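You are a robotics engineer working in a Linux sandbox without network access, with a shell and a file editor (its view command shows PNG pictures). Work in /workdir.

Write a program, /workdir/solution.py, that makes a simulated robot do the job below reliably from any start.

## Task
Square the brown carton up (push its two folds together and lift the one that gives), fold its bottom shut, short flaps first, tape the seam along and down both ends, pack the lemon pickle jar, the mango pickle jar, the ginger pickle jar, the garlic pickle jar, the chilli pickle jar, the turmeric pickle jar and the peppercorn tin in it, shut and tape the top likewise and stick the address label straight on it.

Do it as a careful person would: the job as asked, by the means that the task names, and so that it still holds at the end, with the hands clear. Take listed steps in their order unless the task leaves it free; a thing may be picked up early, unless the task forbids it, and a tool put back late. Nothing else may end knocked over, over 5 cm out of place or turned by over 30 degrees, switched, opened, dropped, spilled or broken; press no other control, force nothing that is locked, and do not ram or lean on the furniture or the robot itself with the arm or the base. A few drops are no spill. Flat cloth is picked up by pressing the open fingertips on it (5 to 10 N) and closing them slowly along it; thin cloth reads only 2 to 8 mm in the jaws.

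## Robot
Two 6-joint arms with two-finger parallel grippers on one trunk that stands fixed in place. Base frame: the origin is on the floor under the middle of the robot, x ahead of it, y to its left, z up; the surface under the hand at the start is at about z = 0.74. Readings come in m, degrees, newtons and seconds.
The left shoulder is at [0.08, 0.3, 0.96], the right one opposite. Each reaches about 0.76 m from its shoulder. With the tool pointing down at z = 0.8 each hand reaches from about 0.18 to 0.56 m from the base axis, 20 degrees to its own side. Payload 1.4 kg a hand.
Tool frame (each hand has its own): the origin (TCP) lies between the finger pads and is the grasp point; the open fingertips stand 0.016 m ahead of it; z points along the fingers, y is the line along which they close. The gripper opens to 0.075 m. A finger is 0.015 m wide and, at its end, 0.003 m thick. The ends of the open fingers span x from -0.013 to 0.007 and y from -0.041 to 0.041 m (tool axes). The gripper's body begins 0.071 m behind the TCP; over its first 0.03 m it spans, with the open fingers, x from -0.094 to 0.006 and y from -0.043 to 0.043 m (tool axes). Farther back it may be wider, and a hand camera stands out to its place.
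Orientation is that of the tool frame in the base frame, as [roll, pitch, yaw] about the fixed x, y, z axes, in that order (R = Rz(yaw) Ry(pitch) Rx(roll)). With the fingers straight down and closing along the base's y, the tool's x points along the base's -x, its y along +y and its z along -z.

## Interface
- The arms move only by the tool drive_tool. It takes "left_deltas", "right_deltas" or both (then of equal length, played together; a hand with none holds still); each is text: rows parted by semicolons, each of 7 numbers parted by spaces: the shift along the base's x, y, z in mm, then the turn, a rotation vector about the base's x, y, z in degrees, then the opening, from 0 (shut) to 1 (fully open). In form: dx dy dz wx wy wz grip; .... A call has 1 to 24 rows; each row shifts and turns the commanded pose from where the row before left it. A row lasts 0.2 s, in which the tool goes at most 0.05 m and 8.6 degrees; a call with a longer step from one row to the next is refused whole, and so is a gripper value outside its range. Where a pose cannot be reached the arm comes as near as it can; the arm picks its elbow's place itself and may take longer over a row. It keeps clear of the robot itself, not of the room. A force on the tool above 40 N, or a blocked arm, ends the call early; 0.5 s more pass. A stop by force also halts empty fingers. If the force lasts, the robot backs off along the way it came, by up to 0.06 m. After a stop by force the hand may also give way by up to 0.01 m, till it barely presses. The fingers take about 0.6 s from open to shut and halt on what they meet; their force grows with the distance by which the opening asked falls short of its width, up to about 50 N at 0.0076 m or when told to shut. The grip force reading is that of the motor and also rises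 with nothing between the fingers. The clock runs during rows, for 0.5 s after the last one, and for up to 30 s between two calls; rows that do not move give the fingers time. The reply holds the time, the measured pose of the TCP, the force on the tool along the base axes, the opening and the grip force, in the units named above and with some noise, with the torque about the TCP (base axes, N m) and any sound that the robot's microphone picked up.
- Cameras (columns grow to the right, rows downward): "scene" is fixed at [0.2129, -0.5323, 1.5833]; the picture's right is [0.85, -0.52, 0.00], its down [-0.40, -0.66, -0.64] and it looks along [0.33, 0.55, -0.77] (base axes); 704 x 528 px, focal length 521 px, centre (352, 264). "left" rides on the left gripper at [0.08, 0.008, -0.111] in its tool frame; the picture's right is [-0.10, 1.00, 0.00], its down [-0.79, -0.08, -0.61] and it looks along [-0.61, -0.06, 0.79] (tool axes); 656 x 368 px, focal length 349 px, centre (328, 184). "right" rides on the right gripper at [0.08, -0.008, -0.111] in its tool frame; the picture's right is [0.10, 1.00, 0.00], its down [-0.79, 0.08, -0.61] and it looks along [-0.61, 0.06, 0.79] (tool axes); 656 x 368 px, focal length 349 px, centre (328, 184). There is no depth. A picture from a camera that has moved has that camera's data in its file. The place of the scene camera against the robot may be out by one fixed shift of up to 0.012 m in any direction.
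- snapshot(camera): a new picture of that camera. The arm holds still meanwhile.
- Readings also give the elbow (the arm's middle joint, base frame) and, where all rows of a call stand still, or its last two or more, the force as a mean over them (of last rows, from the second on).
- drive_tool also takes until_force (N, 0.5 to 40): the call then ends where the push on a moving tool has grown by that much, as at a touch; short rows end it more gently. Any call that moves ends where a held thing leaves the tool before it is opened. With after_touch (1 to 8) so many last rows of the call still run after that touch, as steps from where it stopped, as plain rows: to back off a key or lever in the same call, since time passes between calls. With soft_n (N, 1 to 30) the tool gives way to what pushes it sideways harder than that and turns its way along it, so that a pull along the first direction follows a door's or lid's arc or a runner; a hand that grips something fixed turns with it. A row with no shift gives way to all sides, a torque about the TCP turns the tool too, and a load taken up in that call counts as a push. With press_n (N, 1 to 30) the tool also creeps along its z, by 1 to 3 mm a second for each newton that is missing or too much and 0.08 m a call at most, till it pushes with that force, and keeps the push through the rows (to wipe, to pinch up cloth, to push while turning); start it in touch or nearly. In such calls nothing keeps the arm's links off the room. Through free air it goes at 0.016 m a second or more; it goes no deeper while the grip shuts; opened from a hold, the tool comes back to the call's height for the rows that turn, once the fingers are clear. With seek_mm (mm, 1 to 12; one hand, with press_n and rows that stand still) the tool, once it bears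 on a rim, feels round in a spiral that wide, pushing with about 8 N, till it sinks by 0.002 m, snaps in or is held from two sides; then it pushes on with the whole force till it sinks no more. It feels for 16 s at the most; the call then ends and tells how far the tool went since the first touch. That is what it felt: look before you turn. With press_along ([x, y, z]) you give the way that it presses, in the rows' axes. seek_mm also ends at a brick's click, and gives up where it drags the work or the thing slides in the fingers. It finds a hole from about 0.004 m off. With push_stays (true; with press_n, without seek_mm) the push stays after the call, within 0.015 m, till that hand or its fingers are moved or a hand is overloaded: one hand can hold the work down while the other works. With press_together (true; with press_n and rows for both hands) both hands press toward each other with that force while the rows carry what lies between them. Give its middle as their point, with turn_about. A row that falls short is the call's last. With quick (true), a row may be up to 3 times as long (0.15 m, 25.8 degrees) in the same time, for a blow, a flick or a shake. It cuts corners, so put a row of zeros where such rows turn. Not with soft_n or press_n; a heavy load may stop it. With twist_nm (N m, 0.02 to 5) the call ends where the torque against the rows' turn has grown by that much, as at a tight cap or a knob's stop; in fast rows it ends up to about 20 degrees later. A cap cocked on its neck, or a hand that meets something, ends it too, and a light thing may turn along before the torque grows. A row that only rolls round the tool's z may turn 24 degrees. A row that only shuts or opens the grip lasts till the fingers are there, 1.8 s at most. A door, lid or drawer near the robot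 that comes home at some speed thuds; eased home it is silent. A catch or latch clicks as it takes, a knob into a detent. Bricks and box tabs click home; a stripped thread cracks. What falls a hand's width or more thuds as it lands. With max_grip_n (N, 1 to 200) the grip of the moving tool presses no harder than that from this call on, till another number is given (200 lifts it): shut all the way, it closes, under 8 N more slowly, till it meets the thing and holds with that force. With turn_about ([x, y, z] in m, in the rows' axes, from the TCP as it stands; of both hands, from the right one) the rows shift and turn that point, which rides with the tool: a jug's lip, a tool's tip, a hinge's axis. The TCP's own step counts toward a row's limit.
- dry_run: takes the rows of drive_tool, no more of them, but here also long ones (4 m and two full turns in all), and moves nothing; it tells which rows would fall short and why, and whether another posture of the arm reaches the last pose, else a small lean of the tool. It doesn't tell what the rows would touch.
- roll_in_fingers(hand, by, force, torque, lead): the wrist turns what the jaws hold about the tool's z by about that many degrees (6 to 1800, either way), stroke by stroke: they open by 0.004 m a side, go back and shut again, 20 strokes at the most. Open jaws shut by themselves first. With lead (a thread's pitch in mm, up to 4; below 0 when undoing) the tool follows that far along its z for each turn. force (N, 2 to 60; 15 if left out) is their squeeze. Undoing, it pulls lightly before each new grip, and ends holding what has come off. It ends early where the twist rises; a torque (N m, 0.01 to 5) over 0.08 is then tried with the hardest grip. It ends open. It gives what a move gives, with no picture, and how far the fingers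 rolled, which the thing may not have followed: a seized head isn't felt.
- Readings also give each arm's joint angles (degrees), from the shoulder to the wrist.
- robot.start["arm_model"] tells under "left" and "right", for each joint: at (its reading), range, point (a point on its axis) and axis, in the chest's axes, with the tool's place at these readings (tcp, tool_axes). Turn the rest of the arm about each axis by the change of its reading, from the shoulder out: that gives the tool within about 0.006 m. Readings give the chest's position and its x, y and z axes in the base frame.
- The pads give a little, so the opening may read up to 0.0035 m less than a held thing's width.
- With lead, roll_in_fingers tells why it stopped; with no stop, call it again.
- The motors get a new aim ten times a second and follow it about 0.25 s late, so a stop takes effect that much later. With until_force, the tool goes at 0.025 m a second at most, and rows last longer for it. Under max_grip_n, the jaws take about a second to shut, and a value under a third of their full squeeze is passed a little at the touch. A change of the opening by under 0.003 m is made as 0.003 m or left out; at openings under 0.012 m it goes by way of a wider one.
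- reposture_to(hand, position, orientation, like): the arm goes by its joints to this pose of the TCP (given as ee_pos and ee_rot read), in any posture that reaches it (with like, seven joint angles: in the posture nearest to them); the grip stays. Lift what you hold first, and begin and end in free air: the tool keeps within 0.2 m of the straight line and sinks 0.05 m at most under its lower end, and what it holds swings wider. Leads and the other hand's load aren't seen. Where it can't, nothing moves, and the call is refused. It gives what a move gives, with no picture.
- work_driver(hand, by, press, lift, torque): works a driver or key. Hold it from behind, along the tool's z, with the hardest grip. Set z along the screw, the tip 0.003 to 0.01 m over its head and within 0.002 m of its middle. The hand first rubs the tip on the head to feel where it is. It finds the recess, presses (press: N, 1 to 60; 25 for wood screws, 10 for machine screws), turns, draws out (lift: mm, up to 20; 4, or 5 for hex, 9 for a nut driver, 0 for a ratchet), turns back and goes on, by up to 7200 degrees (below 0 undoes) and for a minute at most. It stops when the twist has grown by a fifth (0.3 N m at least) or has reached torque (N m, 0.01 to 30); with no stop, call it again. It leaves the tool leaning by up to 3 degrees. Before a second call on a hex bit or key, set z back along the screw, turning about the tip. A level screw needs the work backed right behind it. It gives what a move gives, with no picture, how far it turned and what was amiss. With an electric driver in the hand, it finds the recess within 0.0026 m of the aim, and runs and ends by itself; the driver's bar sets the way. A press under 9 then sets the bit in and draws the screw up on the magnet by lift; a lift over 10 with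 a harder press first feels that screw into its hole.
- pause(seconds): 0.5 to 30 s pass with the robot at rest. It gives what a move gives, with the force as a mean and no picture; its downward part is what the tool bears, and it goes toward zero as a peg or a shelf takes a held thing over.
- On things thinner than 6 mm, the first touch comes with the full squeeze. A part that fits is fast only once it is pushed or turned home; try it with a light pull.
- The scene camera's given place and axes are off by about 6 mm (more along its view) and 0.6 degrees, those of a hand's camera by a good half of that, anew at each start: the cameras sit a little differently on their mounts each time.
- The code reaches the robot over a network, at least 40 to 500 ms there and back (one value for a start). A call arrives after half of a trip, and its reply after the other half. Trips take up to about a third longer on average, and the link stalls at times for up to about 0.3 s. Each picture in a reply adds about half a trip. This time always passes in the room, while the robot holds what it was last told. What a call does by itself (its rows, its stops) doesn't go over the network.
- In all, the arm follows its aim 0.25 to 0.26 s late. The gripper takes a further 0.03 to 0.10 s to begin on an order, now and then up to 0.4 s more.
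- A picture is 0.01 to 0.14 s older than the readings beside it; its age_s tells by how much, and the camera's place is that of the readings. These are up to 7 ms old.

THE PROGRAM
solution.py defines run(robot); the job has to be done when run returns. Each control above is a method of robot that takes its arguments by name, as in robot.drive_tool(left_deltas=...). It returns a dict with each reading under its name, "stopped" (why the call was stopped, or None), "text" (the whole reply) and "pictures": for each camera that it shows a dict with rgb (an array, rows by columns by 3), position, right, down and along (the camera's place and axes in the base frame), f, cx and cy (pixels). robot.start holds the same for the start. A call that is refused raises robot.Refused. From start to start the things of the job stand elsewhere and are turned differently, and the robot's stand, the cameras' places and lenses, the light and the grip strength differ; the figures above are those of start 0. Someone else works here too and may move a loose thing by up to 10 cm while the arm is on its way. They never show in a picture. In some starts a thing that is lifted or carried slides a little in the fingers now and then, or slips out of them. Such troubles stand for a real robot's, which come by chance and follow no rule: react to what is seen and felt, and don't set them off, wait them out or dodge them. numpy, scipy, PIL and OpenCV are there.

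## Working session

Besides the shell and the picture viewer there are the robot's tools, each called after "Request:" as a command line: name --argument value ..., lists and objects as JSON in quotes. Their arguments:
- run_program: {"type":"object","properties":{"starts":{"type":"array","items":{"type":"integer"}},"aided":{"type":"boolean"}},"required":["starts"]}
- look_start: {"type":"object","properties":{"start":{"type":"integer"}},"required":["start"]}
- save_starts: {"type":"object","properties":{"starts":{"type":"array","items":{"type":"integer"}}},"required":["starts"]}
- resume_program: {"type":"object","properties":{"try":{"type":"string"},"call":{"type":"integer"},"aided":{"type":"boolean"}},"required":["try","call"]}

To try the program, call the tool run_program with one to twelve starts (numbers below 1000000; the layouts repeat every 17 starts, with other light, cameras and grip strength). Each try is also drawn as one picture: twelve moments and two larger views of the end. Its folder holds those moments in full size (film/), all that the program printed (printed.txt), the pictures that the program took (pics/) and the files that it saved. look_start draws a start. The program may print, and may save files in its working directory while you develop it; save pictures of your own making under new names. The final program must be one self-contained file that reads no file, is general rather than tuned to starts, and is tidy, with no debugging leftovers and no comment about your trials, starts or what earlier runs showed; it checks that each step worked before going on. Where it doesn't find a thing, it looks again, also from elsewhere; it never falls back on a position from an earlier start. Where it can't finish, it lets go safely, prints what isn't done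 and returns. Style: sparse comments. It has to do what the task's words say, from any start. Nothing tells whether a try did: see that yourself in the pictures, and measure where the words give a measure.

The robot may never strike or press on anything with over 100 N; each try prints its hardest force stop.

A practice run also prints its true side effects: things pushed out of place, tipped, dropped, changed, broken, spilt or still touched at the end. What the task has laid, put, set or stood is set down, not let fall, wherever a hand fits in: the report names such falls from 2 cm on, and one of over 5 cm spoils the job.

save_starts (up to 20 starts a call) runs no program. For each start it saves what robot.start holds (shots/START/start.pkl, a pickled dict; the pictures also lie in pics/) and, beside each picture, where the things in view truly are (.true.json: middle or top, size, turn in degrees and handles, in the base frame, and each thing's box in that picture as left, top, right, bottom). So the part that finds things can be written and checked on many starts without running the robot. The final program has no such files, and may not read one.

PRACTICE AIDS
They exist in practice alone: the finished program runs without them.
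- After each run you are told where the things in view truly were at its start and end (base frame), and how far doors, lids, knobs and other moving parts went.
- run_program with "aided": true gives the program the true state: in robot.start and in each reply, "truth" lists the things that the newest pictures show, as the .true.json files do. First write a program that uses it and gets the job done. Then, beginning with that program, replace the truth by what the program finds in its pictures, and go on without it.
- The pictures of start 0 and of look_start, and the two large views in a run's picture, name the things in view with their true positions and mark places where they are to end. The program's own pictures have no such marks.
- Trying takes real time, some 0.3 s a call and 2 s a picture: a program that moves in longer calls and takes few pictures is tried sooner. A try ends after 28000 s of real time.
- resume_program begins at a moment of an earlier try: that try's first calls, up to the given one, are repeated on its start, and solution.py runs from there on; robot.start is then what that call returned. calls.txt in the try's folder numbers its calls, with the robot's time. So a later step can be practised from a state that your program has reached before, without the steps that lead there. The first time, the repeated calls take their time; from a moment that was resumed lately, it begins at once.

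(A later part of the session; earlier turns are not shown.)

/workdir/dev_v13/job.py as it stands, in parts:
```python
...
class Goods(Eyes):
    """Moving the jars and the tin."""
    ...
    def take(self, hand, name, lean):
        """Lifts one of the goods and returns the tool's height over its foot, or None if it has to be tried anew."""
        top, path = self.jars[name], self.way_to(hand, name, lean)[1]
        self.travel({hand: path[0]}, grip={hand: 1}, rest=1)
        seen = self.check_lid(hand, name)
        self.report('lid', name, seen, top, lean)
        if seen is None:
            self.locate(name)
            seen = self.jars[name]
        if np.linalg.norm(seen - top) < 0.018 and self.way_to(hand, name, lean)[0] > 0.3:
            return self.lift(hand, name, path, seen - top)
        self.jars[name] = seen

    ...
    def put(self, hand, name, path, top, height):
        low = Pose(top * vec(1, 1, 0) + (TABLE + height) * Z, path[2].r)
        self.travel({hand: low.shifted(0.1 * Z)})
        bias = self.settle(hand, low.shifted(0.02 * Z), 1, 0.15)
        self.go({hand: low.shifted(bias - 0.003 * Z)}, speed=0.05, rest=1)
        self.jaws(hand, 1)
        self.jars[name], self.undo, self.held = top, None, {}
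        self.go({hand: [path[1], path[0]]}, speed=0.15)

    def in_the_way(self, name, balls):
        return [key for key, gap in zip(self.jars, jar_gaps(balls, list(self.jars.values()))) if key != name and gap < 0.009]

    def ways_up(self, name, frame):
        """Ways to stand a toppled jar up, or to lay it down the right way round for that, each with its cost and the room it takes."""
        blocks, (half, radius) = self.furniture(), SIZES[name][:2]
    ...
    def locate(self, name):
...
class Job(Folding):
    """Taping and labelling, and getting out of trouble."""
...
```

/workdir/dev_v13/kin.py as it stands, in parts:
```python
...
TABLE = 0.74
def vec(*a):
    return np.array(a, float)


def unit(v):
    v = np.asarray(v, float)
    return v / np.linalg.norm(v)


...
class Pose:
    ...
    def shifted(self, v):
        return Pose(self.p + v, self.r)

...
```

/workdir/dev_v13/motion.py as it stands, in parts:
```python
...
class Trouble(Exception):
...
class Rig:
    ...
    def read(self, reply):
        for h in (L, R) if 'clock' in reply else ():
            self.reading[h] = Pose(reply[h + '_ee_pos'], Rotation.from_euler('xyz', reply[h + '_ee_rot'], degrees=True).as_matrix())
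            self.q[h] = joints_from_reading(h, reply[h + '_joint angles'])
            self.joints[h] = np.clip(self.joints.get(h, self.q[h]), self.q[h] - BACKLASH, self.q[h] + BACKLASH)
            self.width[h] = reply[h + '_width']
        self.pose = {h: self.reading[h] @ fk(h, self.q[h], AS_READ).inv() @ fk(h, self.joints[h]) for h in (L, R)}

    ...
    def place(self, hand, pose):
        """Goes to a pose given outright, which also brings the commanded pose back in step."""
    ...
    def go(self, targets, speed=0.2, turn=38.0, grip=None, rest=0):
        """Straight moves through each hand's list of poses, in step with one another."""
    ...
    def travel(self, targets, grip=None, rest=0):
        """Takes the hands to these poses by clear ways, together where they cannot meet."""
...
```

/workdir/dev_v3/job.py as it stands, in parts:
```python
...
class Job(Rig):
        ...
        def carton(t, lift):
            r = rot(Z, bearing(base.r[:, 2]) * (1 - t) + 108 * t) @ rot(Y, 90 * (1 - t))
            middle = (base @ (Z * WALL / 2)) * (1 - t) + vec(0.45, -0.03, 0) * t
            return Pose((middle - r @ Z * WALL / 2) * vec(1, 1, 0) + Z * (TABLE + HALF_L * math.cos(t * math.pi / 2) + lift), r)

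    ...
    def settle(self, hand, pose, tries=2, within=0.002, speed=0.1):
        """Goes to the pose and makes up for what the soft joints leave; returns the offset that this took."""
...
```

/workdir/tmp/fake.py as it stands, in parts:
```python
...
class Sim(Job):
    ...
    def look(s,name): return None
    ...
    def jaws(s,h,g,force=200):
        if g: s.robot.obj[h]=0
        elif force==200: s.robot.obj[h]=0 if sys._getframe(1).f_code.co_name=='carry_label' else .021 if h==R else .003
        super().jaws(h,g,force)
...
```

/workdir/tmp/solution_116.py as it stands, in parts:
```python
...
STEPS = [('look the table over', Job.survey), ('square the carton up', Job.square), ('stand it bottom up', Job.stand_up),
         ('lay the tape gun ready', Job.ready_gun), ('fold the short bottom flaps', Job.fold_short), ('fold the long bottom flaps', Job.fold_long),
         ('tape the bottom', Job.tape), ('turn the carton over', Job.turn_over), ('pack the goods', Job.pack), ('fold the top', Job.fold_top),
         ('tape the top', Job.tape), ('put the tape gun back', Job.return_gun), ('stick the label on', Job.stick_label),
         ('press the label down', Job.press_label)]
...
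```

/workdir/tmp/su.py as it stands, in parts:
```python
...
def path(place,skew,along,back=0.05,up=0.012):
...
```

```bash
cd /workdir; grep -n "given_way" dev/*.py; python - <<'E'
import re
p='dev/job.py'; s=open(p).read()
old="""        bias = self.settle(hand, low.shifted(0.02 * Z), 1, 0.15)
        self.go({hand: low.shifted(bias - 0.003 * Z)}, speed=0.05, rest=1)
        self.jaws(hand, 1)
"""
new="""        try:
            bias = self.settle(hand, low.shifted(0.02 * Z), 1, 0.15)
            self.go({hand: low.shifted(bias - 0.003 * Z)}, speed=0.05, rest=1)
            if self.pose[hand].p[2] > low.p[2] + 0.027:
                raise Trouble('the %s does not reach the table' % name)
        except Trouble:
            # A neighbour may have been moved to this place.
            self.unsure = [other for other, at in self.jars.items() if np.linalg.norm(at - top) < 0.15]
            raise
        self.jaws(hand, 1)
"""
assert s.count(old)==1; s=s.replace(old,new)
old="""                self.locate(name)
        for _ in range(20):
"""
new="""                self.locate(name)
        while self.unsure:
            self.locate(self.unsure.pop())
        for _ in range(20):
"""
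assert s.count(old)==1; s=s.replace(old,new)
open(p,'w').write(s)
E
grep -n "def __init__" -A14 dev/eyes.py | tail -22; sed -n '/def square/,/def stand_up/p' dev/job.py | sed -n 48,70p
```

```text
dev/eyes.py:142:        self.jars, self.stood, self.packed, self.guesses, self.given_way = {}, [], [], [], collections.Counter()
dev/job.py:163:            if self.given_way[name, other] < 2 and self.relocate(other, avoid=lane, hands=[L]):
dev/job.py:164:                self.given_way[name, other] += 1
140:    def __init__(self, robot):
141-        super().__init__(robot)
142-        self.jars, self.stood, self.packed, self.guesses, self.given_way = {}, [], [], [], collections.Counter()
143-        self.carton = self.gun = self.label = None
144-        self.top_begun = False
145-        self.fixtures = [(Pose((0.5, 0, TABLE)), vec(0.4, 1, 0.1)), board(0.6), beyond(0.45 * Y, Y)]
146-
147-    def furniture(self):
148-        blocks = self.fixtures + (self.carton.blocks if self.carton else [])
149-        return blocks + ([gun_block(self.gun)] if self.gun else []) + ([label_block(self.label)] if self.label else [])
150-
151-    def obstacles(self):
152-        return self.furniture() + [jar_block(top) for top in self.jars.values()]
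153-
154-    def shoot(self, name):
            self.go({R: [hands(0, force, -0.17 - gone, lift, weight)[R] for force, gone, lift, weight in steps]}, speed=0.04)
            self.carton = self.carton.moved(self.carton.place + way * heading(self.carton.place[2]))

        heights = [0.0085, 0.007, 0.01, 0.0085]
        for _ in range(8):
            frame, angle, level_of = self.carton.frame, self.carton.angles[0], {L: 0.0, R: 0.0}
            self.tidy((frame, vec(0.225, 0.13, 1)), (frame @ Pose((0.2, -0.035, 0)), vec(0.05, 0.04, 1)))
            room = room_for(R, [hands(angle, off=0.032)[R]], [gun_block(self.gun)])
            if room < 0.008 and angle < 12:
                drag(0.02 - room)
                continue
            before = self.carton
            self.travel(hands(angle, off=0.032, lift=0.1), grip={L: 0, R: 1}, rest=1)
            if not self.fit_carton([self.look(name) for name in (L, R, 'scene')], [before]):
                self.watch(before.folded(40))
            elif self.carton.near(before.place, 0.015, 5) and angle >= 12:
                self.go(hands(angle, off=0.032))
                arc(angle, angle, 8)
                break
            elif self.carton.near(before.place, 0.015, 5) and heights and buckle(heights.pop(0)):
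                angle = 45
                break
        else:
```

```bash
cd /workdir; python - <<'E'
p='dev/eyes.py'; s=open(p).read()
old="        self.top_begun = False\n"
assert s.count(old)==1
s=s.replace(old,"        self.top_begun, self.unsure = False, []\n"); open(p,'w').write(s)
E
python build.py /workdir/tmp/cand.py; diff tmp/solution_116.py tmp/cand.py
cat > solution.py <<'E'
import sys; sys.path.insert(0, '/workdir/tmp')
import cand
def run(robot):
    del cand.STEPS[2:]
    cand.run(robot)
E
```

```text
2155 lines, longest 174
1132c1132
<         self.top_begun = False
---
>         self.top_begun, self.unsure = False, []
1375,1376c1375,1383
<         bias = self.settle(hand, low.shifted(0.02 * Z), 1, 0.15)
<         self.go({hand: low.shifted(bias - 0.003 * Z)}, speed=0.05, rest=1)
---
>         try:
>             bias = self.settle(hand, low.shifted(0.02 * Z), 1, 0.15)
>             self.go({hand: low.shifted(bias - 0.003 * Z)}, speed=0.05, rest=1)
>             if self.pose[hand].p[2] > low.p[2] + 0.027:
>                 raise Trouble('the %s does not reach the table' % name)
>         except Trouble:
>             # A neighbour may have been moved to this place.
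>             self.unsure = [other for other, at in self.jars.items() if np.linalg.norm(at - top) < 0.15]
>             raise
1502a1510,1511
>         while self.unsure:
>             self.locate(self.unsure.pop())
```

Request:
run_program --starts '[101]' --aided true

```text
start 101: the program ran to its end; ended at 160 s after 104 calls; force stops 0; side effects: none; picture: runs/119_start101/film.png
truly, at the start (base frame, m): brown carton middle [0.485, 0.03, 0.742], turned -90.0 degrees; lemon pickle jar middle [0.614, 0.384, 0.775], turned -97.0 degrees; brown carton inside top [0.443, 0.03, 0.823], turned -90.0 degrees; mango pickle jar middle [0.659, 0.267, 0.775], turned -32.0 degrees; ginger pickle jar middle [0.664, 0.148, 0.775], turned 95.0 degrees; garlic pickle jar middle [0.4, 0.392, 0.775], turned -12.0 degrees; chilli pickle jar middle [0.47, 0.221, 0.775], turned 180.0 degrees; turmeric pickle jar middle [0.373, 0.186, 0.775], turned 87.0 degrees; peppercorn tin middle [0.652, -0.042, 0.766], turned -121.0 degrees; address label middle [0.7, -0.31, 0.815], turned -90.0 degrees; brown carton back bottom flap middle [0.396, -0.13, 0.751], turned to 0.0 degrees (shut 90.0, open 0.0); brown carton front bottom flap middle [0.396, 0.03, 0.742], turned to 0.0 degrees (shut 90.0, open 0.0); brown carton left bottom flap middle [0.4, 0.06, 0.748], turned to 0.0 degrees (shut 90.0, open 0.0); brown carton right bottom flap middle [0.4, -0.16, 0.745], turned to -0.0 degrees (shut 90.0, open 0.0); brown carton back wall middle [0.485, -0.13, 0.751], turned to 178.0 degrees (shut 90.0, open 0.0); brown carton left wall middle [0.485, 0.06, 0.748], turned to 2.0 degrees (shut 90.0, open 0.0)
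truly, at the end (base frame, m): brown carton middle [0.481, 0.047, 0.742], turned -91.0 degrees; mango pickle jar middle [0.659, 0.267, 0.775], turned -32.0 degrees; ginger pickle jar middle [0.664, 0.148, 0.775], turned 95.0 degrees; turmeric pickle jar middle [0.318, 0.402, 0.775], turned 128.0 degrees; address label middle [0.7, -0.31, 0.815], turned -90.0 degrees; brown carton left bottom flap middle [0.399, 0.161, 0.824], turned to -0.1 degrees (shut 90.0, open 0.0); red tape gun middle [0.484, -0.37, 0.769], turned 0.0 degrees; brown carton back bottom flap middle [0.393, 0.05, 0.905], turned to 0.1 degrees (shut 90.0, open 0.0); brown carton left wall middle [0.484, 0.159, 0.824], turned to 90.5 degrees (shut 90.0, open 0.0); brown carton back wall middle [0.481, 0.048, 0.905], turned to 89.5 degrees (shut 90.0, open 0.0); lemon half middle [0.485, -0.585, 0.757], turned -90.0 degrees; lemon coaster middle [0.485, -0.585, 0.743], turned -90.0 degrees; slatted press cage middle [0.395, -0.65, 0.768], turned -90.0 degrees; brown carton right bottom flap middle [0.394, -0.062, 0.824], turned to -0.0 degrees (shut 90.0, open 0.0); brown carton right wall middle [0.479, -0.064, 0.824], turned to 90.5 degrees (shut 90.0, open 0.0)
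truly, parts that move: brown carton back bottom flap turns from 90 (shut) to 0 (open) degrees: 0 at the start, 0 to 0.1 on the way, 0.1 at the end; brown carton front bottom flap turns from 90 (shut) to 0 (open) degrees: 0 at the start, 0 to 0.1 on the way, 0.1 at the end; brown carton left bottom flap turns from 90 (shut) to 0 (open) degrees: 0 at the start, -0.1 to 0 on the way, -0.1 at the end; brown carton right bottom flap turns from 90 (shut) to 0 (open) degrees: -0 at the start, -0 to -0 on the way, -0 at the end; brown carton back wall turns from 90 (shut) to 0 (open) degrees: 178 at the start, 45 to 178 on the way, 89.5 at the end; brown carton left wall turns from 90 (shut) to 0 (open) degrees: 2 at the start, 2 to 111.4 on the way, 90.5 at the end; brown carton right wall turns from 90 (shut) to 0 (open) degrees: 2 at the start, 2 to 135 on the way, 90.5 at the end; brown carton right top flap turns from 90 (shut) to 0 (open) degrees: -0 at the start, -0 to -0 on the way, -0 at the end
Done: the carton is packed, taped and labelled.
```

```bash
cd /workdir; cp tmp/solution_116.py solution.py; ls -d runs/119*; cat runs/119_start101/printed.txt; sed -n 48,75p runs/119_start101/calls.txt
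```

```text
runs/119_start101
Done: the carton is packed, taped and labelled.
48 73.3 s drive_tool
49 74.3 s drive_tool
50 75.5 s drive_tool
51 76.2 s drive_tool
52 78.7 s drive_tool
53 78.7 s snapshot
54 79.7 s drive_tool
55 80.9 s drive_tool
56 82.8 s drive_tool
57 85.0 s drive_tool
58 86.5 s drive_tool
59 87.6 s drive_tool
60 88.4 s drive_tool
61 89.7 s drive_tool
62 90.7 s drive_tool
63 91.8 s drive_tool
64 95.3 s drive_tool
65 100.0 s drive_tool
66 103.7 s drive_tool
67 104.6 s drive_tool
68 104.7 s snapshot
69 105.8 s drive_tool
70 106.9 s drive_tool
71 109.1 s drive_tool
72 111.4 s drive_tool
73 112.8 s drive_tool
74 114.0 s drive_tool
75 114.7 s drive_tool
```

```bash
cd /workdir; cat > solution.py <<'E'
import sys; sys.path.insert(0, '/workdir/tmp')
import numpy as np
import cand
from cand import vec, unit, Pose, TABLE

def run(robot):
    state = dict(last=None, injected=0, undoing=False)
    put, jaws, recover = cand.Goods.put, cand.Job.jaws, cand.Job.recover

    def test_put(self, hand, name, path, top, height):
        victim = state['last']
        if victim in self.jars and not state['undoing'] and not state['injected'] and hand == cand.L:
            true = self.jars[victim].copy()
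            away = unit((top - true) * vec(1, 1, 0))
            new = vec(*(true - 0.015 * away)[:2], top[2])
            self.jars[victim] = true + 0.07 * away
            path, top = [p.shifted(new - top) for p in path], new
            state['injected'] += 1
            print('INJECT', name, 'onto', victim, true.round(3), 'believed', self.jars[victim].round(3))
        state['low'] = TABLE + height
        try:
            put(self, hand, name, path, top, height)
        except cand.Trouble:
            print(' blocked', name, 'left %.4f' % (self.pose[hand].p[2] - TABLE - height), 'unsure', self.unsure)
            raise
        finally:
            state['low'] = None
        print(' put', name, top.round(3), 'undo' if state['undoing'] else '')
        if not state['undoing']:
            state['last'] = name

    def test_jaws(self, hand, *a, **k):
        if state.get('low'):
            print(' left %.4f' % (self.pose[hand].p[2] - state['low']))
        return jaws(self, hand, *a, **k)

    def test_recover(self):
        state['undoing'] = True
        try:
            recover(self)
        finally:
            state['undoing'] = False

    def tidy(self):
        frame = self.carton.frame
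        self.tidy((frame, vec(0.225, 0.13, 1)), (frame @ Pose((0.2, -0.035, 0)), vec(0.05, 0.04, 1)))
        print('belief', {k: v[:2].round(3).tolist() for k, v in self.jars.items()})
        self.travel(cand.WATCH)
        self.look('left'), self.look('scene')

    cand.Goods.put, cand.Job.jaws, cand.Job.recover = test_put, test_jaws, test_recover
    cand.STEPS[1:] = [('tidy', tidy)]
    cand.run(robot)
E
python -c "import solution"
```

```text
(no output)
```

Request:
run_program --starts '[101,92,94,96,98,102]' --aided true

```text
start 101: the program ran to its end; ended at 196 s after 129 calls; force stops 0; side effects: none; picture: runs/120_start101/film.png
truly, at the start (base frame, m): brown carton middle [0.485, 0.03, 0.742], turned -90.0 degrees; lemon pickle jar middle [0.614, 0.384, 0.775], turned -97.0 degrees; brown carton inside top [0.443, 0.03, 0.823], turned -90.0 degrees; mango pickle jar middle [0.659, 0.267, 0.775], turned -32.0 degrees; ginger pickle jar middle [0.664, 0.148, 0.775], turned 95.0 degrees; garlic pickle jar middle [0.4, 0.392, 0.775], turned -12.0 degrees; chilli pickle jar middle [0.47, 0.221, 0.775], turned 180.0 degrees; turmeric pickle jar middle [0.373, 0.186, 0.775], turned 87.0 degrees; peppercorn tin middle [0.652, -0.042, 0.766], turned -121.0 degrees; address label middle [0.7, -0.31, 0.815], turned -90.0 degrees; brown carton back bottom flap middle [0.396, -0.13, 0.751], turned to 0.0 degrees (shut 90.0, open 0.0); brown carton front bottom flap middle [0.396, 0.03, 0.742], turned to 0.0 degrees (shut 90.0, open 0.0); brown carton left bottom flap middle [0.4, 0.06, 0.748], turned to 0.0 degrees (shut 90.0, open 0.0); brown carton right bottom flap middle [0.4, -0.16, 0.745], turned to -0.0 degrees (shut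 90.0, open 0.0); brown carton back wall middle [0.485, -0.13, 0.751], turned to 178.0 degrees (shut 90.0, open 0.0); brown carton left wall middle [0.485, 0.06, 0.748], turned to 2.0 degrees (shut 90.0, open 0.0)
truly, at the end (base frame, m): brown carton middle [0.485, 0.03, 0.742], turned -90.0 degrees; lemon pickle jar middle [0.614, 0.384, 0.775], turned -97.0 degrees; brown carton inside top [0.443, 0.03, 0.823], turned -90.0 degrees; mango pickle jar middle [0.659, 0.267, 0.775], turned -32.0 degrees; ginger pickle jar middle [0.664, 0.148, 0.775], turned 95.0 degrees; garlic pickle jar middle [0.4, 0.392, 0.775], turned -12.0 degrees; chilli pickle jar middle [0.492, 0.443, 0.775], turned -147.0 degrees; turmeric pickle jar middle [0.455, 0.32, 0.775], turned 109.0 degrees; peppercorn tin middle [0.518, 0.361, 0.766], turned -69.0 degrees; address label middle [0.7, -0.31, 0.815], turned -90.0 degrees; red tape gun middle [0.484, -0.37, 0.769], turned 0.0 degrees; lemon half middle [0.485, -0.585, 0.757], turned -90.0 degrees; lemon coaster middle [0.485, -0.585, 0.743], turned -90.0 degrees; slatted press cage middle [0.395, -0.65, 0.768], turned -90.0 degrees; brown carton right bottom flap middle [0.4, -0.16, 0.745], turned to -0.0 degrees (shut 90.0, open 0.0); brown carton right wall middle [0.485, -0.16, 0.745], turned to 2.0 degrees (shut 90.0, open 0.0)
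truly, parts that move: brown carton back bottom flap turns from 90 (shut) to 0 (open) degrees: 0 at the start, 0 to 0 on the way, 0 at the end; brown carton front bottom flap turns from 90 (shut) to 0 (open) degrees: 0 at the start, 0 to 0 on the way, 0 at the end; brown carton left bottom flap turns from 90 (shut) to 0 (open) degrees: 0 at the start, 0 to 0 on the way, 0 at the end; brown carton right bottom flap turns from 90 (shut) to 0 (open) degrees: -0 at the start, -0 to -0 on the way, -0 at the end; brown carton back wall turns from 90 (shut) to 0 (open) degrees: 178 at the start, 178 to 178 on the way, 178 at the end; brown carton left wall turns from 90 (shut) to 0 (open) degrees: 2 at the start, 2 to 2 on the way, 2 at the end; brown carton right wall turns from 90 (shut) to 0 (open) degrees: 2 at the start, 2 to 2 on the way, 2 at the end; brown carton right top flap turns from 90 (shut) to 0 (open) degrees: -0 at the start, -0 to -0 on the way, -0 at the end
 left -0.0002
 put peppercorn tin [0.515 0.36  0.792] 
INJECT chilli pickle jar onto peppercorn tin [0.515 0.36  0.792] believed [0.498 0.428 0.792]
 blocked chilli pickle jar left 0.0442 unsure ['lemon pickle jar', 'garlic pickle jar', 'peppercorn tin']
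Trouble: the chilli pickle jar does not reach the table
 left -0.0001
 put chilli pickle jar [0.472 0.221 0.81 ] undo
 left -0.0007
 put chilli pickle jar [0.495 0.44  0.81 ] 
 left -0.0010
 put turmeric pickle jar [0.455 0.32  0.81 ] 
belief {'lemon pickle jar': [0.616, 0.383], 'mango pickle jar': [0.661, 0.266], 'ginger pickle jar': [0.665, 0.147], 'garlic pickle jar': [0.403, 0.392], 'peppercorn tin': [0.522, 0.36], 'chilli pickle jar': [0.495, 0.44], 'turmeric pickle jar': [0.455, 0.32]}
Done: the carton is packed, taped and labelled.

start 92: the program ran to its end; ended at 149 s after 104 calls; force stops 0; side effects: none; picture: runs/120_start92/film.png
truly, at the start (base frame, m): brown carton middle [0.354, 0.014, 0.742], turned -97.0 degrees; lemon pickle jar middle [0.316, 0.182, 0.775], turned 49.0 degrees; brown carton inside top [0.312, 0.019, 0.823], turned -97.0 degrees; mango pickle jar middle [0.218, 0.178, 0.775], turned 94.0 degrees; ginger pickle jar middle [0.571, 0.338, 0.775], turned 62.0 degrees; garlic pickle jar middle [0.319, 0.27, 0.775], turned -85.0 degrees; chilli pickle jar middle [0.578, 0.046, 0.775], turned 136.0 degrees; turmeric pickle jar middle [0.425, 0.223, 0.775], turned 19.0 degrees; peppercorn tin middle [0.557, -0.058, 0.766], turned 88.0 degrees; address label middle [0.686, -0.374, 0.815], turned -72.0 degrees; brown carton back bottom flap middle [0.247, -0.134, 0.751], turned to 0.0 degrees (shut 90.0, open 0.0); brown carton back wall middle [0.335, -0.145, 0.751], turned to 178.0 degrees (shut 90.0, open 0.0); brown carton right bottom flap middle [0.247, -0.165, 0.745], turned to -0.0 degrees (shut 90.0, open 0.0); brown carton front bottom flap middle [0.265, 0.025, 0.742], turned to 0.0 degrees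 (shut 90.0, open 0.0); brown carton right wall middle [0.331, -0.175, 0.745], turned to 2.0 degrees (shut 90.0, open 0.0); brown carton left bottom flap middle [0.273, 0.054, 0.748], turned to 0.0 degrees (shut 90.0, open 0.0)
truly, at the end (base frame, m): brown carton middle [0.354, 0.014, 0.742], turned -97.0 degrees; lemon pickle jar middle [0.335, 0.397, 0.775], turned 94.0 degrees; brown carton inside top [0.312, 0.019, 0.823], turned -97.0 degrees; mango pickle jar middle [0.314, 0.322, 0.775], turned -178.0 degrees; ginger pickle jar middle [0.571, 0.338, 0.775], turned 62.0 degrees; garlic pickle jar middle [0.395, 0.318, 0.775], turned -76.0 degrees; chilli pickle jar middle [0.519, 0.402, 0.765], turned 106.0 degrees; turmeric pickle jar middle [0.476, 0.317, 0.775], turned 34.0 degrees; peppercorn tin middle [0.422, 0.381, 0.766], turned 127.0 degrees; address label middle [0.686, -0.374, 0.815], turned -72.0 degrees; red tape gun middle [0.383, -0.42, 0.769], turned 0.0 degrees; lemon half middle [0.385, -0.635, 0.757], turned -90.0 degrees; brown carton right top flap middle [0.416, -0.185, 0.745], turned to -0.0 degrees (shut 90.0, open 0.0); lemon coaster middle [0.385, -0.635, 0.743], turned -90.0 degrees; brown carton right wall middle [0.331, -0.175, 0.745], turned to 2.0 degrees (shut 90.0, open 0.0); brown carton left bottom flap middle [0.273, 0.054, 0.748], turned to 0.0 degrees (shut 90.0, open 0.0)
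truly, parts that move: brown carton back bottom flap turns from 90 (shut) to 0 (open) degrees: 0 at the start, 0 to 0 on the way, 0 at the end; brown carton back wall turns from 90 (shut) to 0 (open) degrees: 178 at the start, 178 to 178 on the way, 178 at the end; brown carton right bottom flap turns from 90 (shut) to 0 (open) degrees: -0 at the start, -0 to -0 on the way, -0 at the end; brown carton front bottom flap turns from 90 (shut) to 0 (open) degrees: 0 at the start, 0 to 0 on the way, 0 at the end; brown carton right wall turns from 90 (shut) to 0 (open) degrees: 2 at the start, 2 to 2 on the way, 2 at the end; brown carton left bottom flap turns from 90 (shut) to 0 (open) degrees: 0 at the start, 0 to 0 on the way, 0 at the end; brown carton left top flap turns from 90 (shut) to 0 (open) degrees: 0 at the start, 0 to 0 on the way, 0 at the end; brown carton front top flap turns from 90 (shut) to 0 (open) degrees: 0 at the start, 0 to 0 on the way, 0 at the end
 left -0.0012
 put peppercorn tin [0.495 0.4   0.792] 
INJECT chilli pickle jar onto peppercorn tin [0.495 0.4   0.792] believed [0.425 0.4   0.792]
 left -0.0098
 put chilli pickle jar [0.51 0.4  0.81] 
 left -0.0004
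 put turmeric pickle jar [0.475 0.32  0.81 ] 
 left -0.0008
 put lemon pickle jar [0.335 0.4   0.81 ] 
 left -0.0004
 put garlic pickle jar [0.395 0.32  0.81 ] 
 left 0.0005
 put mango pickle jar [0.315 0.32  0.81 ] 
belief {'ginger pickle jar': [0.571, 0.339], 'peppercorn tin': [0.425, 0.4], 'chilli pickle jar': [0.51, 0.4], 'turmeric pickle jar': [0.475, 0.32], 'lemon pickle jar': [0.335, 0.4], 'garlic pickle jar': [0.395, 0.32], 'mango pickle jar': [0.315, 0.32]}
Done: the carton is packed, taped and labelled.

start 94: the program ran to its end; ended at 207 s after 118 calls; force stops 0; side effects: none; picture: runs/120_start94/film.png
truly, at the start (base frame, m): brown carton middle [0.435, 0.03, 0.742], turned -90.0 degrees; lemon pickle jar middle [0.304, 0.19, 0.775], turned 159.0 degrees; brown carton inside top [0.393, 0.03, 0.823], turned -90.0 degrees; mango pickle jar middle [0.59, 0.232, 0.775], turned -38.0 degrees; ginger pickle jar middle [0.498, 0.222, 0.775], turned 166.0 degrees; garlic pickle jar middle [0.527, 0.393, 0.775], turned 61.0 degrees; chilli pickle jar middle [0.62, 0.017, 0.775], turned 95.0 degrees; turmeric pickle jar middle [0.489, 0.304, 0.775], turned -109.0 degrees; peppercorn tin middle [0.64, -0.089, 0.766], turned -167.0 degrees; address label middle [0.65, -0.31, 0.815], turned -90.0 degrees; red tape gun middle [0.434, -0.37, 0.769], turned 0.0 degrees; brown carton left bottom flap middle [0.35, 0.06, 0.748], turned to 0.0 degrees (shut 90.0, open 0.0); lemon half middle [0.435, -0.585, 0.757], turned -90.0 degrees; slatted press cage middle [0.345, -0.65, 0.768], turned -90.0 degrees; brown carton left wall middle [0.435, 0.06, 0.748], turned to 2.0 degrees (shut 90.0, open 0.0); brown carton front bottom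 flap middle [0.346, 0.03, 0.742], turned to 0.0 degrees (shut 90.0, open 0.0)
truly, at the end (base frame, m): brown carton middle [0.435, 0.03, 0.742], turned -90.0 degrees; lemon pickle jar middle [0.494, 0.322, 0.775], turned -143.0 degrees; brown carton inside top [0.393, 0.03, 0.823], turned -90.0 degrees; mango pickle jar middle [0.4, 0.385, 0.765], turned -72.0 degrees; ginger pickle jar middle [0.396, 0.319, 0.775], turned 179.0 degrees; garlic pickle jar middle [0.527, 0.392, 0.775], turned 59.0 degrees; chilli pickle jar middle [0.323, 0.436, 0.765], turned -87.0 degrees; turmeric pickle jar middle [0.319, 0.344, 0.775], turned -85.0 degrees; peppercorn tin middle [0.569, 0.323, 0.766], turned -8.0 degrees; address label middle [0.65, -0.31, 0.815], turned -90.0 degrees; red tape gun middle [0.434, -0.37, 0.769], turned 0.0 degrees; lemon half middle [0.435, -0.585, 0.757], turned -90.0 degrees; lemon coaster middle [0.435, -0.585, 0.743], turned -90.0 degrees; slatted press cage middle [0.345, -0.65, 0.768], turned -90.0 degrees; brown carton right bottom flap middle [0.35, -0.16, 0.745], turned to -0.0 degrees (shut 90.0, open 0.0); label feeder middle [0.676, -0.31, 0.777], turned -90.0 degrees
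truly, parts that move: brown carton left bottom flap turns from 90 (shut) to 0 (open) degrees: 0 at the start, 0 to 0 on the way, 0 at the end; brown carton left wall turns from 90 (shut) to 0 (open) degrees: 2 at the start, 2 to 2 on the way, 2 at the end; brown carton front bottom flap turns from 90 (shut) to 0 (open) degrees: 0 at the start, 0 to 0 on the way, 0 at the end; brown carton back wall turns from 90 (shut) to 0 (open) degrees: 178 at the start, 178 to 178 on the way, 178 at the end; brown carton left top flap turns from 90 (shut) to 0 (open) degrees: 0 at the start, 0 to 0 on the way, 0 at the end; brown carton back bottom flap turns from 90 (shut) to 0 (open) degrees: 0 at the start, 0 to 0 on the way, 0 at the end; brown carton back top flap turns from 90 (shut) to 0 (open) degrees: 0 at the start, 0 to 0 on the way, 0 at the end; brown carton right wall turns from 90 (shut) to 0 (open) degrees: 2 at the start, 2 to 2 on the way, 2 at the end
 left -0.0012
 put chilli pickle jar [0.435 0.4   0.81 ] 
INJECT mango pickle jar onto chilli pickle jar [0.435 0.4   0.81 ] believed [0.365 0.4   0.81 ]
 left -0.0165
 put mango pickle jar [0.45 0.4  0.81] 
 left -0.0003
 put ginger pickle jar [0.395 0.32  0.81 ] 
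 left -0.0008
 put turmeric pickle jar [0.315 0.34  0.81 ] 
 left -0.0010
 put lemon pickle jar [0.495 0.32  0.81 ] 
 left 0.0028
 put peppercorn tin [0.435 0.18  0.792] 
 left -0.0007
 put peppercorn tin [0.575 0.32  0.792] 
belief {'garlic pickle jar': [0.526, 0.39], 'chilli pickle jar': [0.365, 0.4], 'mango pickle jar': [0.45, 0.4], 'ginger pickle jar': [0.395, 0.32], 'turmeric pickle jar': [0.315, 0.34], 'lemon pickle jar': [0.495, 0.32], 'peppercorn tin': [0.575, 0.32]}
Done: the carton is packed, taped and labelled.

start 96: the program ran to its end; ended at 117 s after 77 calls; force stops 0; side effects: none; picture: runs/120_start96/film.png
truly, at the start (base frame, m): brown carton middle [0.475, 0.005, 0.742], turned -101.0 degrees; lemon pickle jar middle [0.309, 0.192, 0.775], turned -137.0 degrees; brown carton inside top [0.434, 0.013, 0.824], turned -101.0 degrees; mango pickle jar middle [0.397, 0.37, 0.775], turned -34.0 degrees; ginger pickle jar middle [0.48, 0.359, 0.775], turned 13.0 degrees; garlic pickle jar middle [0.606, 0.123, 0.775], turned -96.0 degrees; chilli pickle jar middle [0.637, -0.006, 0.775], turned 4.0 degrees; turmeric pickle jar middle [0.67, 0.308, 0.775], turned -163.0 degrees; peppercorn tin middle [0.466, 0.23, 0.766], turned 60.0 degrees; address label middle [0.646, -0.319, 0.815], turned -100.0 degrees; brown carton back bottom flap middle [0.359, -0.135, 0.751], turned to 0.0 degrees (shut 90.0, open 0.0); brown carton right bottom flap middle [0.357, -0.166, 0.745], turned to -0.0 degrees (shut 90.0, open 0.0); brown carton front bottom flap middle [0.388, 0.022, 0.742], turned to -0.0 degrees (shut 90.0, open 0.0); brown carton left bottom flap middle [0.397, 0.051, 0.748], turned to 0.0 degrees (shut 90.0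, open 0.0); brown carton back wall middle [0.446, -0.152, 0.751], turned to 178.0 degrees (shut 90.0, open 0.0); brown carton right wall middle [0.44, -0.182, 0.745], turned to 2.0 degrees (shut 90.0, open 0.0)
truly, at the end (base frame, m): brown carton middle [0.475, 0.005, 0.742], turned -101.0 degrees; lemon pickle jar middle [0.515, 0.299, 0.775], turned -129.0 degrees; brown carton inside top [0.434, 0.013, 0.824], turned -101.0 degrees; mango pickle jar middle [0.383, 0.36, 0.775], turned -16.0 degrees; ginger pickle jar middle [0.479, 0.343, 0.775], turned -4.0 degrees; garlic pickle jar middle [0.487, 0.428, 0.765], turned -74.0 degrees; chilli pickle jar middle [0.409, 0.433, 0.765], turned 93.0 degrees; turmeric pickle jar middle [0.67, 0.308, 0.775], turned -163.0 degrees; peppercorn tin middle [0.316, 0.399, 0.766], turned 76.0 degrees; address label middle [0.646, -0.319, 0.815], turned -100.0 degrees; red tape gun middle [0.433, -0.42, 0.769], turned 0.0 degrees; brown carton right wall middle [0.44, -0.182, 0.745], turned to 2.0 degrees (shut 90.0, open 0.0); lemon half middle [0.435, -0.635, 0.757], turned -90.0 degrees; brown carton right bottom flap middle [0.357, -0.166, 0.745], turned to -0.0 degrees (shut 90.0, open 0.0); brown carton right top flap middle [0.524, -0.197, 0.745], turned to -0.0 degrees (shut 90.0, open 0.0); lemon coaster middle [0.435, -0.635, 0.743], turned -90.0 degrees
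truly, parts that move: brown carton back bottom flap turns from 90 (shut) to 0 (open) degrees: 0 at the start, 0 to 0 on the way, 0 at the end; brown carton right bottom flap turns from 90 (shut) to 0 (open) degrees: -0 at the start, -0 to -0 on the way, -0 at the end; brown carton front bottom flap turns from 90 (shut) to 0 (open) degrees: -0 at the start, -0 to -0 on the way, -0 at the end; brown carton left bottom flap turns from 90 (shut) to 0 (open) degrees: 0 at the start, 0 to 0 on the way, 0 at the end; brown carton back wall turns from 90 (shut) to 0 (open) degrees: 178 at the start, 178 to 178 on the way, 178 at the end; brown carton right wall turns from 90 (shut) to 0 (open) degrees: 2 at the start, 2 to 2 on the way, 2 at the end; brown carton left wall turns from 90 (shut) to 0 (open) degrees: 2 at the start, 2 to 2 on the way, 2 at the end; brown carton left top flap turns from 90 (shut) to 0 (open) degrees: 0 at the start, 0 to 0 on the way, 0 at the end
 left -0.0011
 put chilli pickle jar [0.495 0.44  0.81 ] 
INJECT garlic pickle jar onto chilli pickle jar [0.495 0.44  0.81 ] believed [0.427 0.425 0.81 ]
 left -0.0337
 put garlic pickle jar [0.51  0.443 0.81 ] 
 left -0.0004
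 put peppercorn tin [0.315 0.4   0.792] 
 left -0.0007
 put lemon pickle jar [0.515 0.3   0.81 ] 
belief {'mango pickle jar': [0.399, 0.372], 'ginger pickle jar': [0.481, 0.359], 'turmeric pickle jar': [0.669, 0.307], 'chilli pickle jar': [0.427, 0.425], 'garlic pickle jar': [0.51, 0.443], 'peppercorn tin': [0.315, 0.4], 'lemon pickle jar': [0.515, 0.3]}
Done: the carton is packed, taped and labelled.

start 98: the program ran to its end; ended at 280 s after 146 calls; force stops 1, the hardest at 40 N; side effects: pc tin on the floor; picture: runs/120_start98/film.png
truly, at the start (base frame, m): brown carton middle [0.43, 0.059, 0.742], turned -88.0 degrees; lemon pickle jar middle [0.362, 0.248, 0.775], turned -55.0 degrees; brown carton inside top [0.388, 0.058, 0.824], turned -88.0 degrees; mango pickle jar middle [0.551, 0.419, 0.775], turned -158.0 degrees; ginger pickle jar middle [0.49, 0.27, 0.775], turned -89.0 degrees; garlic pickle jar middle [0.608, 0.16, 0.775], turned -86.0 degrees; chilli pickle jar middle [0.606, 0.021, 0.775], turned 163.0 degrees; turmeric pickle jar middle [0.644, 0.373, 0.775], turned 103.0 degrees; peppercorn tin middle [0.686, 0.144, 0.766], turned -139.0 degrees; address label middle [0.7, -0.26, 0.815], turned -90.0 degrees; brown carton back bottom flap middle [0.346, -0.103, 0.751], turned to 0.0 degrees (shut 90.0, open 0.0); brown carton right bottom flap middle [0.35, -0.133, 0.745], turned to -0.0 degrees (shut 90.0, open 0.0); brown carton left bottom flap middle [0.344, 0.087, 0.748], turned to 0.0 degrees (shut 90.0, open 0.0); brown carton front bottom flap middle [0.341, 0.057, 0.742], turned to -0.0 degrees (shut 90.0, open 0.0); brown carton left wall middle [0.429, 0.089, 0.748], turned to 2.0 degrees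 (shut 90.0, open 0.0); brown carton back wall middle [0.434, -0.101, 0.751], turned to 178.0 degrees (shut 90.0, open 0.0)
truly, at the end (base frame, m): brown carton middle [0.43, 0.059, 0.742], turned -88.0 degrees; lemon pickle jar middle [0.378, 0.34, 0.775], turned -53.0 degrees; brown carton inside top [0.388, 0.058, 0.824], turned -88.0 degrees; mango pickle jar middle [0.551, 0.419, 0.775], turned -158.0 degrees; ginger pickle jar middle [0.34, 0.403, 0.775], turned -65.0 degrees; garlic pickle jar middle [0.608, 0.16, 0.775], turned -86.0 degrees; chilli pickle jar middle [0.438, 0.4, 0.775], turned -156.0 degrees; turmeric pickle jar middle [0.644, 0.373, 0.775], turned 103.0 degrees; address label middle [0.7, -0.26, 0.815], turned -90.0 degrees; red tape gun middle [0.483, -0.32, 0.769], turned 0.0 degrees; lemon half middle [0.485, -0.535, 0.757], turned -90.0 degrees; slatted press cage middle [0.395, -0.6, 0.768], turned -90.0 degrees; lemon coaster middle [0.485, -0.535, 0.743], turned -90.0 degrees; brown carton left bottom flap middle [0.344, 0.087, 0.748], turned to 0.0 degrees (shut 90.0, open 0.0); wooden plunger middle [0.575, -0.585, 0.765], turned -90.0 degrees; ribbed drain disc middle [0.475, -0.64, 0.746], turned -90.0 degrees
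truly, parts that move: brown carton back bottom flap turns from 90 (shut) to 0 (open) degrees: 0 at the start, 0 to 0 on the way, 0 at the end; brown carton right bottom flap turns from 90 (shut) to 0 (open) degrees: -0 at the start, -0 to -0 on the way, -0 at the end; brown carton left bottom flap turns from 90 (shut) to 0 (open) degrees: 0 at the start, 0 to 0 on the way, 0 at the end; brown carton front bottom flap turns from 90 (shut) to 0 (open) degrees: -0 at the start, -0 to -0 on the way, -0 at the end; brown carton left wall turns from 90 (shut) to 0 (open) degrees: 2 at the start, 2 to 2 on the way, 2 at the end; brown carton back wall turns from 90 (shut) to 0 (open) degrees: 178 at the start, 178 to 178 on the way, 178 at the end; brown carton right wall turns from 90 (shut) to 0 (open) degrees: 2 at the start, 2 to 2 on the way, 2 at the end; brown carton right top flap turns from 90 (shut) to 0 (open) degrees: -0 at the start, -0 to -0 on the way, -0 at the end
 left 0.0002
 put peppercorn tin [0.455 0.4   0.792] 
INJECT chilli pickle jar onto peppercorn tin [0.455 0.4   0.792] believed [0.513 0.361 0.792]
 blocked chilli pickle jar left 0.0003 unsure ['mango pickle jar', 'ginger pickle jar', 'peppercorn tin']
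Trouble: stopped in row 4 (left hand): the force on the tool passed its limit at 40 N (the readings are from after the stop); the commanded pose is now the measured one
 left -0.0001
 put chilli pickle jar [0.605 0.02  0.81 ] undo
Trouble: the peppercorn tin is not to be seen
 left -0.0001
 put chilli pickle jar [0.435 0.4   0.81 ] 
 left 0.0006
 put ginger pickle jar [0.335 0.4   0.81 ] 
 left -0.0003
 put lemon pickle jar [0.375 0.34  0.81 ] 
belief {'mango pickle jar': [0.55, 0.42], 'garlic pickle jar': [0.606, 0.16], 'turmeric pickle jar': [0.643, 0.373], 'peppercorn tin': [0.513, 0.361], 'chilli pickle jar': [0.435, 0.4], 'ginger pickle jar': [0.335, 0.4], 'lemon pickle jar': [0.375, 0.34]}
Done: the carton is packed, taped and labelled.

start 102: the program ran to its end; ended at 157 s after 106 calls; force stops 0; side effects: none; picture: runs/120_start102/film.png
truly, at the start (base frame, m): brown carton middle [0.401, 0.014, 0.742], turned -78.0 degrees; lemon pickle jar middle [0.308, 0.204, 0.775], turned 126.0 degrees; brown carton inside top [0.36, 0.005, 0.824], turned -78.0 degrees; mango pickle jar middle [0.564, 0.45, 0.775], turned 49.0 degrees; ginger pickle jar middle [0.432, 0.452, 0.775], turned 179.0 degrees; garlic pickle jar middle [0.304, 0.289, 0.775], turned 35.0 degrees; chilli pickle jar middle [0.623, 0.077, 0.775], turned -30.0 degrees; turmeric pickle jar middle [0.412, 0.331, 0.775], turned 7.0 degrees; peppercorn tin middle [0.55, 0.165, 0.766], turned -175.0 degrees; address label middle [0.766, -0.304, 0.815], turned -66.0 degrees; brown carton left bottom flap middle [0.312, 0.026, 0.748], turned to 0.0 degrees (shut 90.0, open 0.0); brown carton front bottom flap middle [0.315, -0.004, 0.742], turned to -0.0 degrees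 (shut 90.0, open 0.0); brown carton left wall middle [0.395, 0.044, 0.748], turned to 2.0 degrees (shut 90.0, open 0.0); brown carton back bottom flap middle [0.349, -0.161, 0.751], turned to 0.0 degrees (shut 90.0, open 0.0); brown carton right bottom flap middle [0.359, -0.189, 0.745], turned to -0.0 degrees (shut 90.0, open 0.0); brown carton back wall middle [0.435, -0.142, 0.751], turned to 178.0 degrees (shut 90.0, open 0.0)
truly, at the end (base frame, m): brown carton middle [0.401, 0.014, 0.742], turned -78.0 degrees; lemon pickle jar middle [0.515, 0.32, 0.775], turned 151.0 degrees; brown carton inside top [0.36, 0.005, 0.824], turned -78.0 degrees; mango pickle jar middle [0.564, 0.45, 0.775], turned 49.0 degrees; ginger pickle jar middle [0.432, 0.452, 0.775], turned 179.0 degrees; garlic pickle jar middle [0.304, 0.289, 0.775], turned 35.0 degrees; chilli pickle jar middle [0.492, 0.398, 0.775], turned -9.0 degrees; turmeric pickle jar middle [0.412, 0.331, 0.775], turned 7.0 degrees; peppercorn tin middle [0.55, 0.165, 0.766], turned -175.0 degrees; address label middle [0.766, -0.304, 0.815], turned -66.0 degrees; red tape gun middle [0.433, -0.37, 0.769], turned 0.0 degrees; lemon half middle [0.435, -0.585, 0.757], turned -90.0 degrees; lemon coaster middle [0.435, -0.585, 0.743], turned -90.0 degrees; brown carton right bottom flap middle [0.359, -0.189, 0.745], turned to -0.0 degrees (shut 90.0, open 0.0); slatted press cage middle [0.345, -0.65, 0.768], turned -90.0 degrees; brown carton right wall middle [0.442, -0.171, 0.745], turned to 2.0 degrees (shut 90.0, open 0.0)
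truly, parts that move: brown carton left bottom flap turns from 90 (shut) to 0 (open) degrees: 0 at the start, 0 to 0 on the way, 0 at the end; brown carton front bottom flap turns from 90 (shut) to 0 (open) degrees: -0 at the start, -0 to -0 on the way, -0 at the end; brown carton left wall turns from 90 (shut) to 0 (open) degrees: 2 at the start, 2 to 2 on the way, 2 at the end; brown carton back bottom flap turns from 90 (shut) to 0 (open) degrees: 0 at the start, 0 to 0 on the way, 0 at the end; brown carton right bottom flap turns from 90 (shut) to 0 (open) degrees: -0 at the start, -0 to -0 on the way, -0 at the end; brown carton back wall turns from 90 (shut) to 0 (open) degrees: 178 at the start, 178 to 178 on the way, 178 at the end; brown carton left top flap turns from 90 (shut) to 0 (open) degrees: 0 at the start, 0 to 0 on the way, 0 at the end; brown carton front top flap turns from 90 (shut) to 0 (open) degrees: -0 at the start, -0 to -0 on the way, -0 at the end
 left -0.0017
 put chilli pickle jar [0.495 0.4   0.81 ] 
INJECT lemon pickle jar onto chilli pickle jar [0.495 0.4   0.81 ] believed [0.512 0.332 0.81 ]
 blocked lemon pickle jar left 0.0684 unsure ['mango pickle jar', 'ginger pickle jar', 'turmeric pickle jar', 'chilli pickle jar']
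Trouble: stopped in row 4 (left hand): the arm was blocked; the commanded pose is now the measured one
 left -0.0007
 put lemon pickle jar [0.307 0.204 0.81 ] undo
 left 0.0009
 put lemon pickle jar [0.515 0.32  0.81 ] 
belief {'mango pickle jar': [0.564, 0.45], 'ginger pickle jar': [0.43, 0.454], 'garlic pickle jar': [0.303, 0.289], 'turmeric pickle jar': [0.411, 0.331], 'peppercorn tin': [0.549, 0.162], 'chilli pickle jar': [0.49, 0.399], 'lemon pickle jar': [0.515, 0.32]}
Done: the carton is packed, taped and labelled.
```

```bash
cd /workdir; cp solution.py tmp/inject.py; cp tmp/solution_116.py solution.py; for d in runs/120_*; do echo == $d; cat $d/printed.txt; done
```

```text
== runs/120_start101
 left -0.0002
 put peppercorn tin [0.515 0.36  0.792] 
INJECT chilli pickle jar onto peppercorn tin [0.515 0.36  0.792] believed [0.498 0.428 0.792]
 blocked chilli pickle jar left 0.0442 unsure ['lemon pickle jar', 'garlic pickle jar', 'peppercorn tin']
Trouble: the chilli pickle jar does not reach the table
 left -0.0001
 put chilli pickle jar [0.472 0.221 0.81 ] undo
 left -0.0007
 put chilli pickle jar [0.495 0.44  0.81 ] 
 left -0.0010
 put turmeric pickle jar [0.455 0.32  0.81 ] 
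belief {'lemon pickle jar': [0.616, 0.383], 'mango pickle jar': [0.661, 0.266], 'ginger pickle jar': [0.665, 0.147], 'garlic pickle jar': [0.403, 0.392], 'peppercorn tin': [0.522, 0.36], 'chilli pickle jar': [0.495, 0.44], 'turmeric pickle jar': [0.455, 0.32]}
Done: the carton is packed, taped and labelled.
== runs/120_start102
 left -0.0017
 put chilli pickle jar [0.495 0.4   0.81 ] 
INJECT lemon pickle jar onto chilli pickle jar [0.495 0.4   0.81 ] believed [0.512 0.332 0.81 ]
 blocked lemon pickle jar left 0.0684 unsure ['mango pickle jar', 'ginger pickle jar', 'turmeric pickle jar', 'chilli pickle jar']
Trouble: stopped in row 4 (left hand): the arm was blocked; the commanded pose is now the measured one
 left -0.0007
 put lemon pickle jar [0.307 0.204 0.81 ] undo
 left 0.0009
 put lemon pickle jar [0.515 0.32  0.81 ] 
belief {'mango pickle jar': [0.564, 0.45], 'ginger pickle jar': [0.43, 0.454], 'garlic pickle jar': [0.303, 0.289], 'turmeric pickle jar': [0.411, 0.331], 'peppercorn tin': [0.549, 0.162], 'chilli pickle jar': [0.49, 0.399], 'lemon pickle jar': [0.515, 0.32]}
Done: the carton is packed, taped and labelled.
== runs/120_start92
 left -0.0012
 put peppercorn tin [0.495 0.4   0.792] 
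INJECT chilli pickle jar onto peppercorn tin [0.495 0.4   0.792] believed [0.425 0.4   0.792]
 left -0.0098
 put chilli pickle jar [0.51 0.4  0.81] 
 left -0.0004
 put turmeric pickle jar [0.475 0.32  0.81 ] 
 left -0.0008
 put lemon pickle jar [0.335 0.4   0.81 ] 
 left -0.0004
 put garlic pickle jar [0.395 0.32  0.81 ] 
 left 0.0005
 put mango pickle jar [0.315 0.32  0.81 ] 
belief {'ginger pickle jar': [0.571, 0.339], 'peppercorn tin': [0.425, 0.4], 'chilli pickle jar': [0.51, 0.4], 'turmeric pickle jar': [0.475, 0.32], 'lemon pickle jar': [0.335, 0.4], 'garlic pickle jar': [0.395, 0.32], 'mango pickle jar': [0.315, 0.32]}
Done: the carton is packed, taped and labelled.
== runs/120_start94
 left -0.0012
 put chilli pickle jar [0.435 0.4   0.81 ] 
INJECT mango pickle jar onto chilli pickle jar [0.435 0.4   0.81 ] believed [0.365 0.4   0.81 ]
 left -0.0165
 put mango pickle jar [0.45 0.4  0.81] 
 left -0.0003
 put ginger pickle jar [0.395 0.32  0.81 ] 
 left -0.0008
 put turmeric pickle jar [0.315 0.34  0.81 ] 
 left -0.0010
 put lemon pickle jar [0.495 0.32  0.81 ] 
 left 0.0028
 put peppercorn tin [0.435 0.18  0.792] 
 left -0.0007
 put peppercorn tin [0.575 0.32  0.792] 
belief {'garlic pickle jar': [0.526, 0.39], 'chilli pickle jar': [0.365, 0.4], 'mango pickle jar': [0.45, 0.4], 'ginger pickle jar': [0.395, 0.32], 'turmeric pickle jar': [0.315, 0.34], 'lemon pickle jar': [0.495, 0.32], 'peppercorn tin': [0.575, 0.32]}
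Done: the carton is packed, taped and labelled.
== runs/120_start96
 left -0.0011
 put chilli pickle jar [0.495 0.44  0.81 ] 
INJECT garlic pickle jar onto chilli pickle jar [0.495 0.44  0.81 ] believed [0.427 0.425 0.81 ]
 left -0.0337
 put garlic pickle jar [0.51  0.443 0.81 ] 
 left -0.0004
 put peppercorn tin [0.315 0.4   0.792] 
 left -0.0007
 put lemon pickle jar [0.515 0.3   0.81 ] 
belief {'mango pickle jar': [0.399, 0.372], 'ginger pickle jar': [0.481, 0.359], 'turmeric pickle jar': [0.669, 0.307], 'chilli pickle jar': [0.427, 0.425], 'garlic pickle jar': [0.51, 0.443], 'peppercorn tin': [0.315, 0.4], 'lemon pickle jar': [0.515, 0.3]}
Done: the carton is packed, taped and labelled.
== runs/120_start98
 left 0.0002
 put peppercorn tin [0.455 0.4   0.792] 
INJECT chilli pickle jar onto peppercorn tin [0.455 0.4   0.792] believed [0.513 0.361 0.792]
 blocked chilli pickle jar left 0.0003 unsure ['mango pickle jar', 'ginger pickle jar', 'peppercorn tin']
Trouble: stopped in row 4 (left hand): the force on the tool passed its limit at 40 N (the readings are from after the stop); the commanded pose is now the measured one
 left -0.0001
 put chilli pickle jar [0.605 0.02  0.81 ] undo
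Trouble: the peppercorn tin is not to be seen
 left -0.0001
 put chilli pickle jar [0.435 0.4   0.81 ] 
 left 0.0006
 put ginger pickle jar [0.335 0.4   0.81 ] 
 left -0.0003
 put lemon pickle jar [0.375 0.34  0.81 ] 
belief {'mango pickle jar': [0.55, 0.42], 'garlic pickle jar': [0.606, 0.16], 'turmeric pickle jar': [0.643, 0.373], 'peppercorn tin': [0.513, 0.361], 'chilli pickle jar': [0.435, 0.4], 'ginger pickle jar': [0.335, 0.4], 'lemon pickle jar': [0.375, 0.34]}
Done: the carton is packed, taped and labelled.
```

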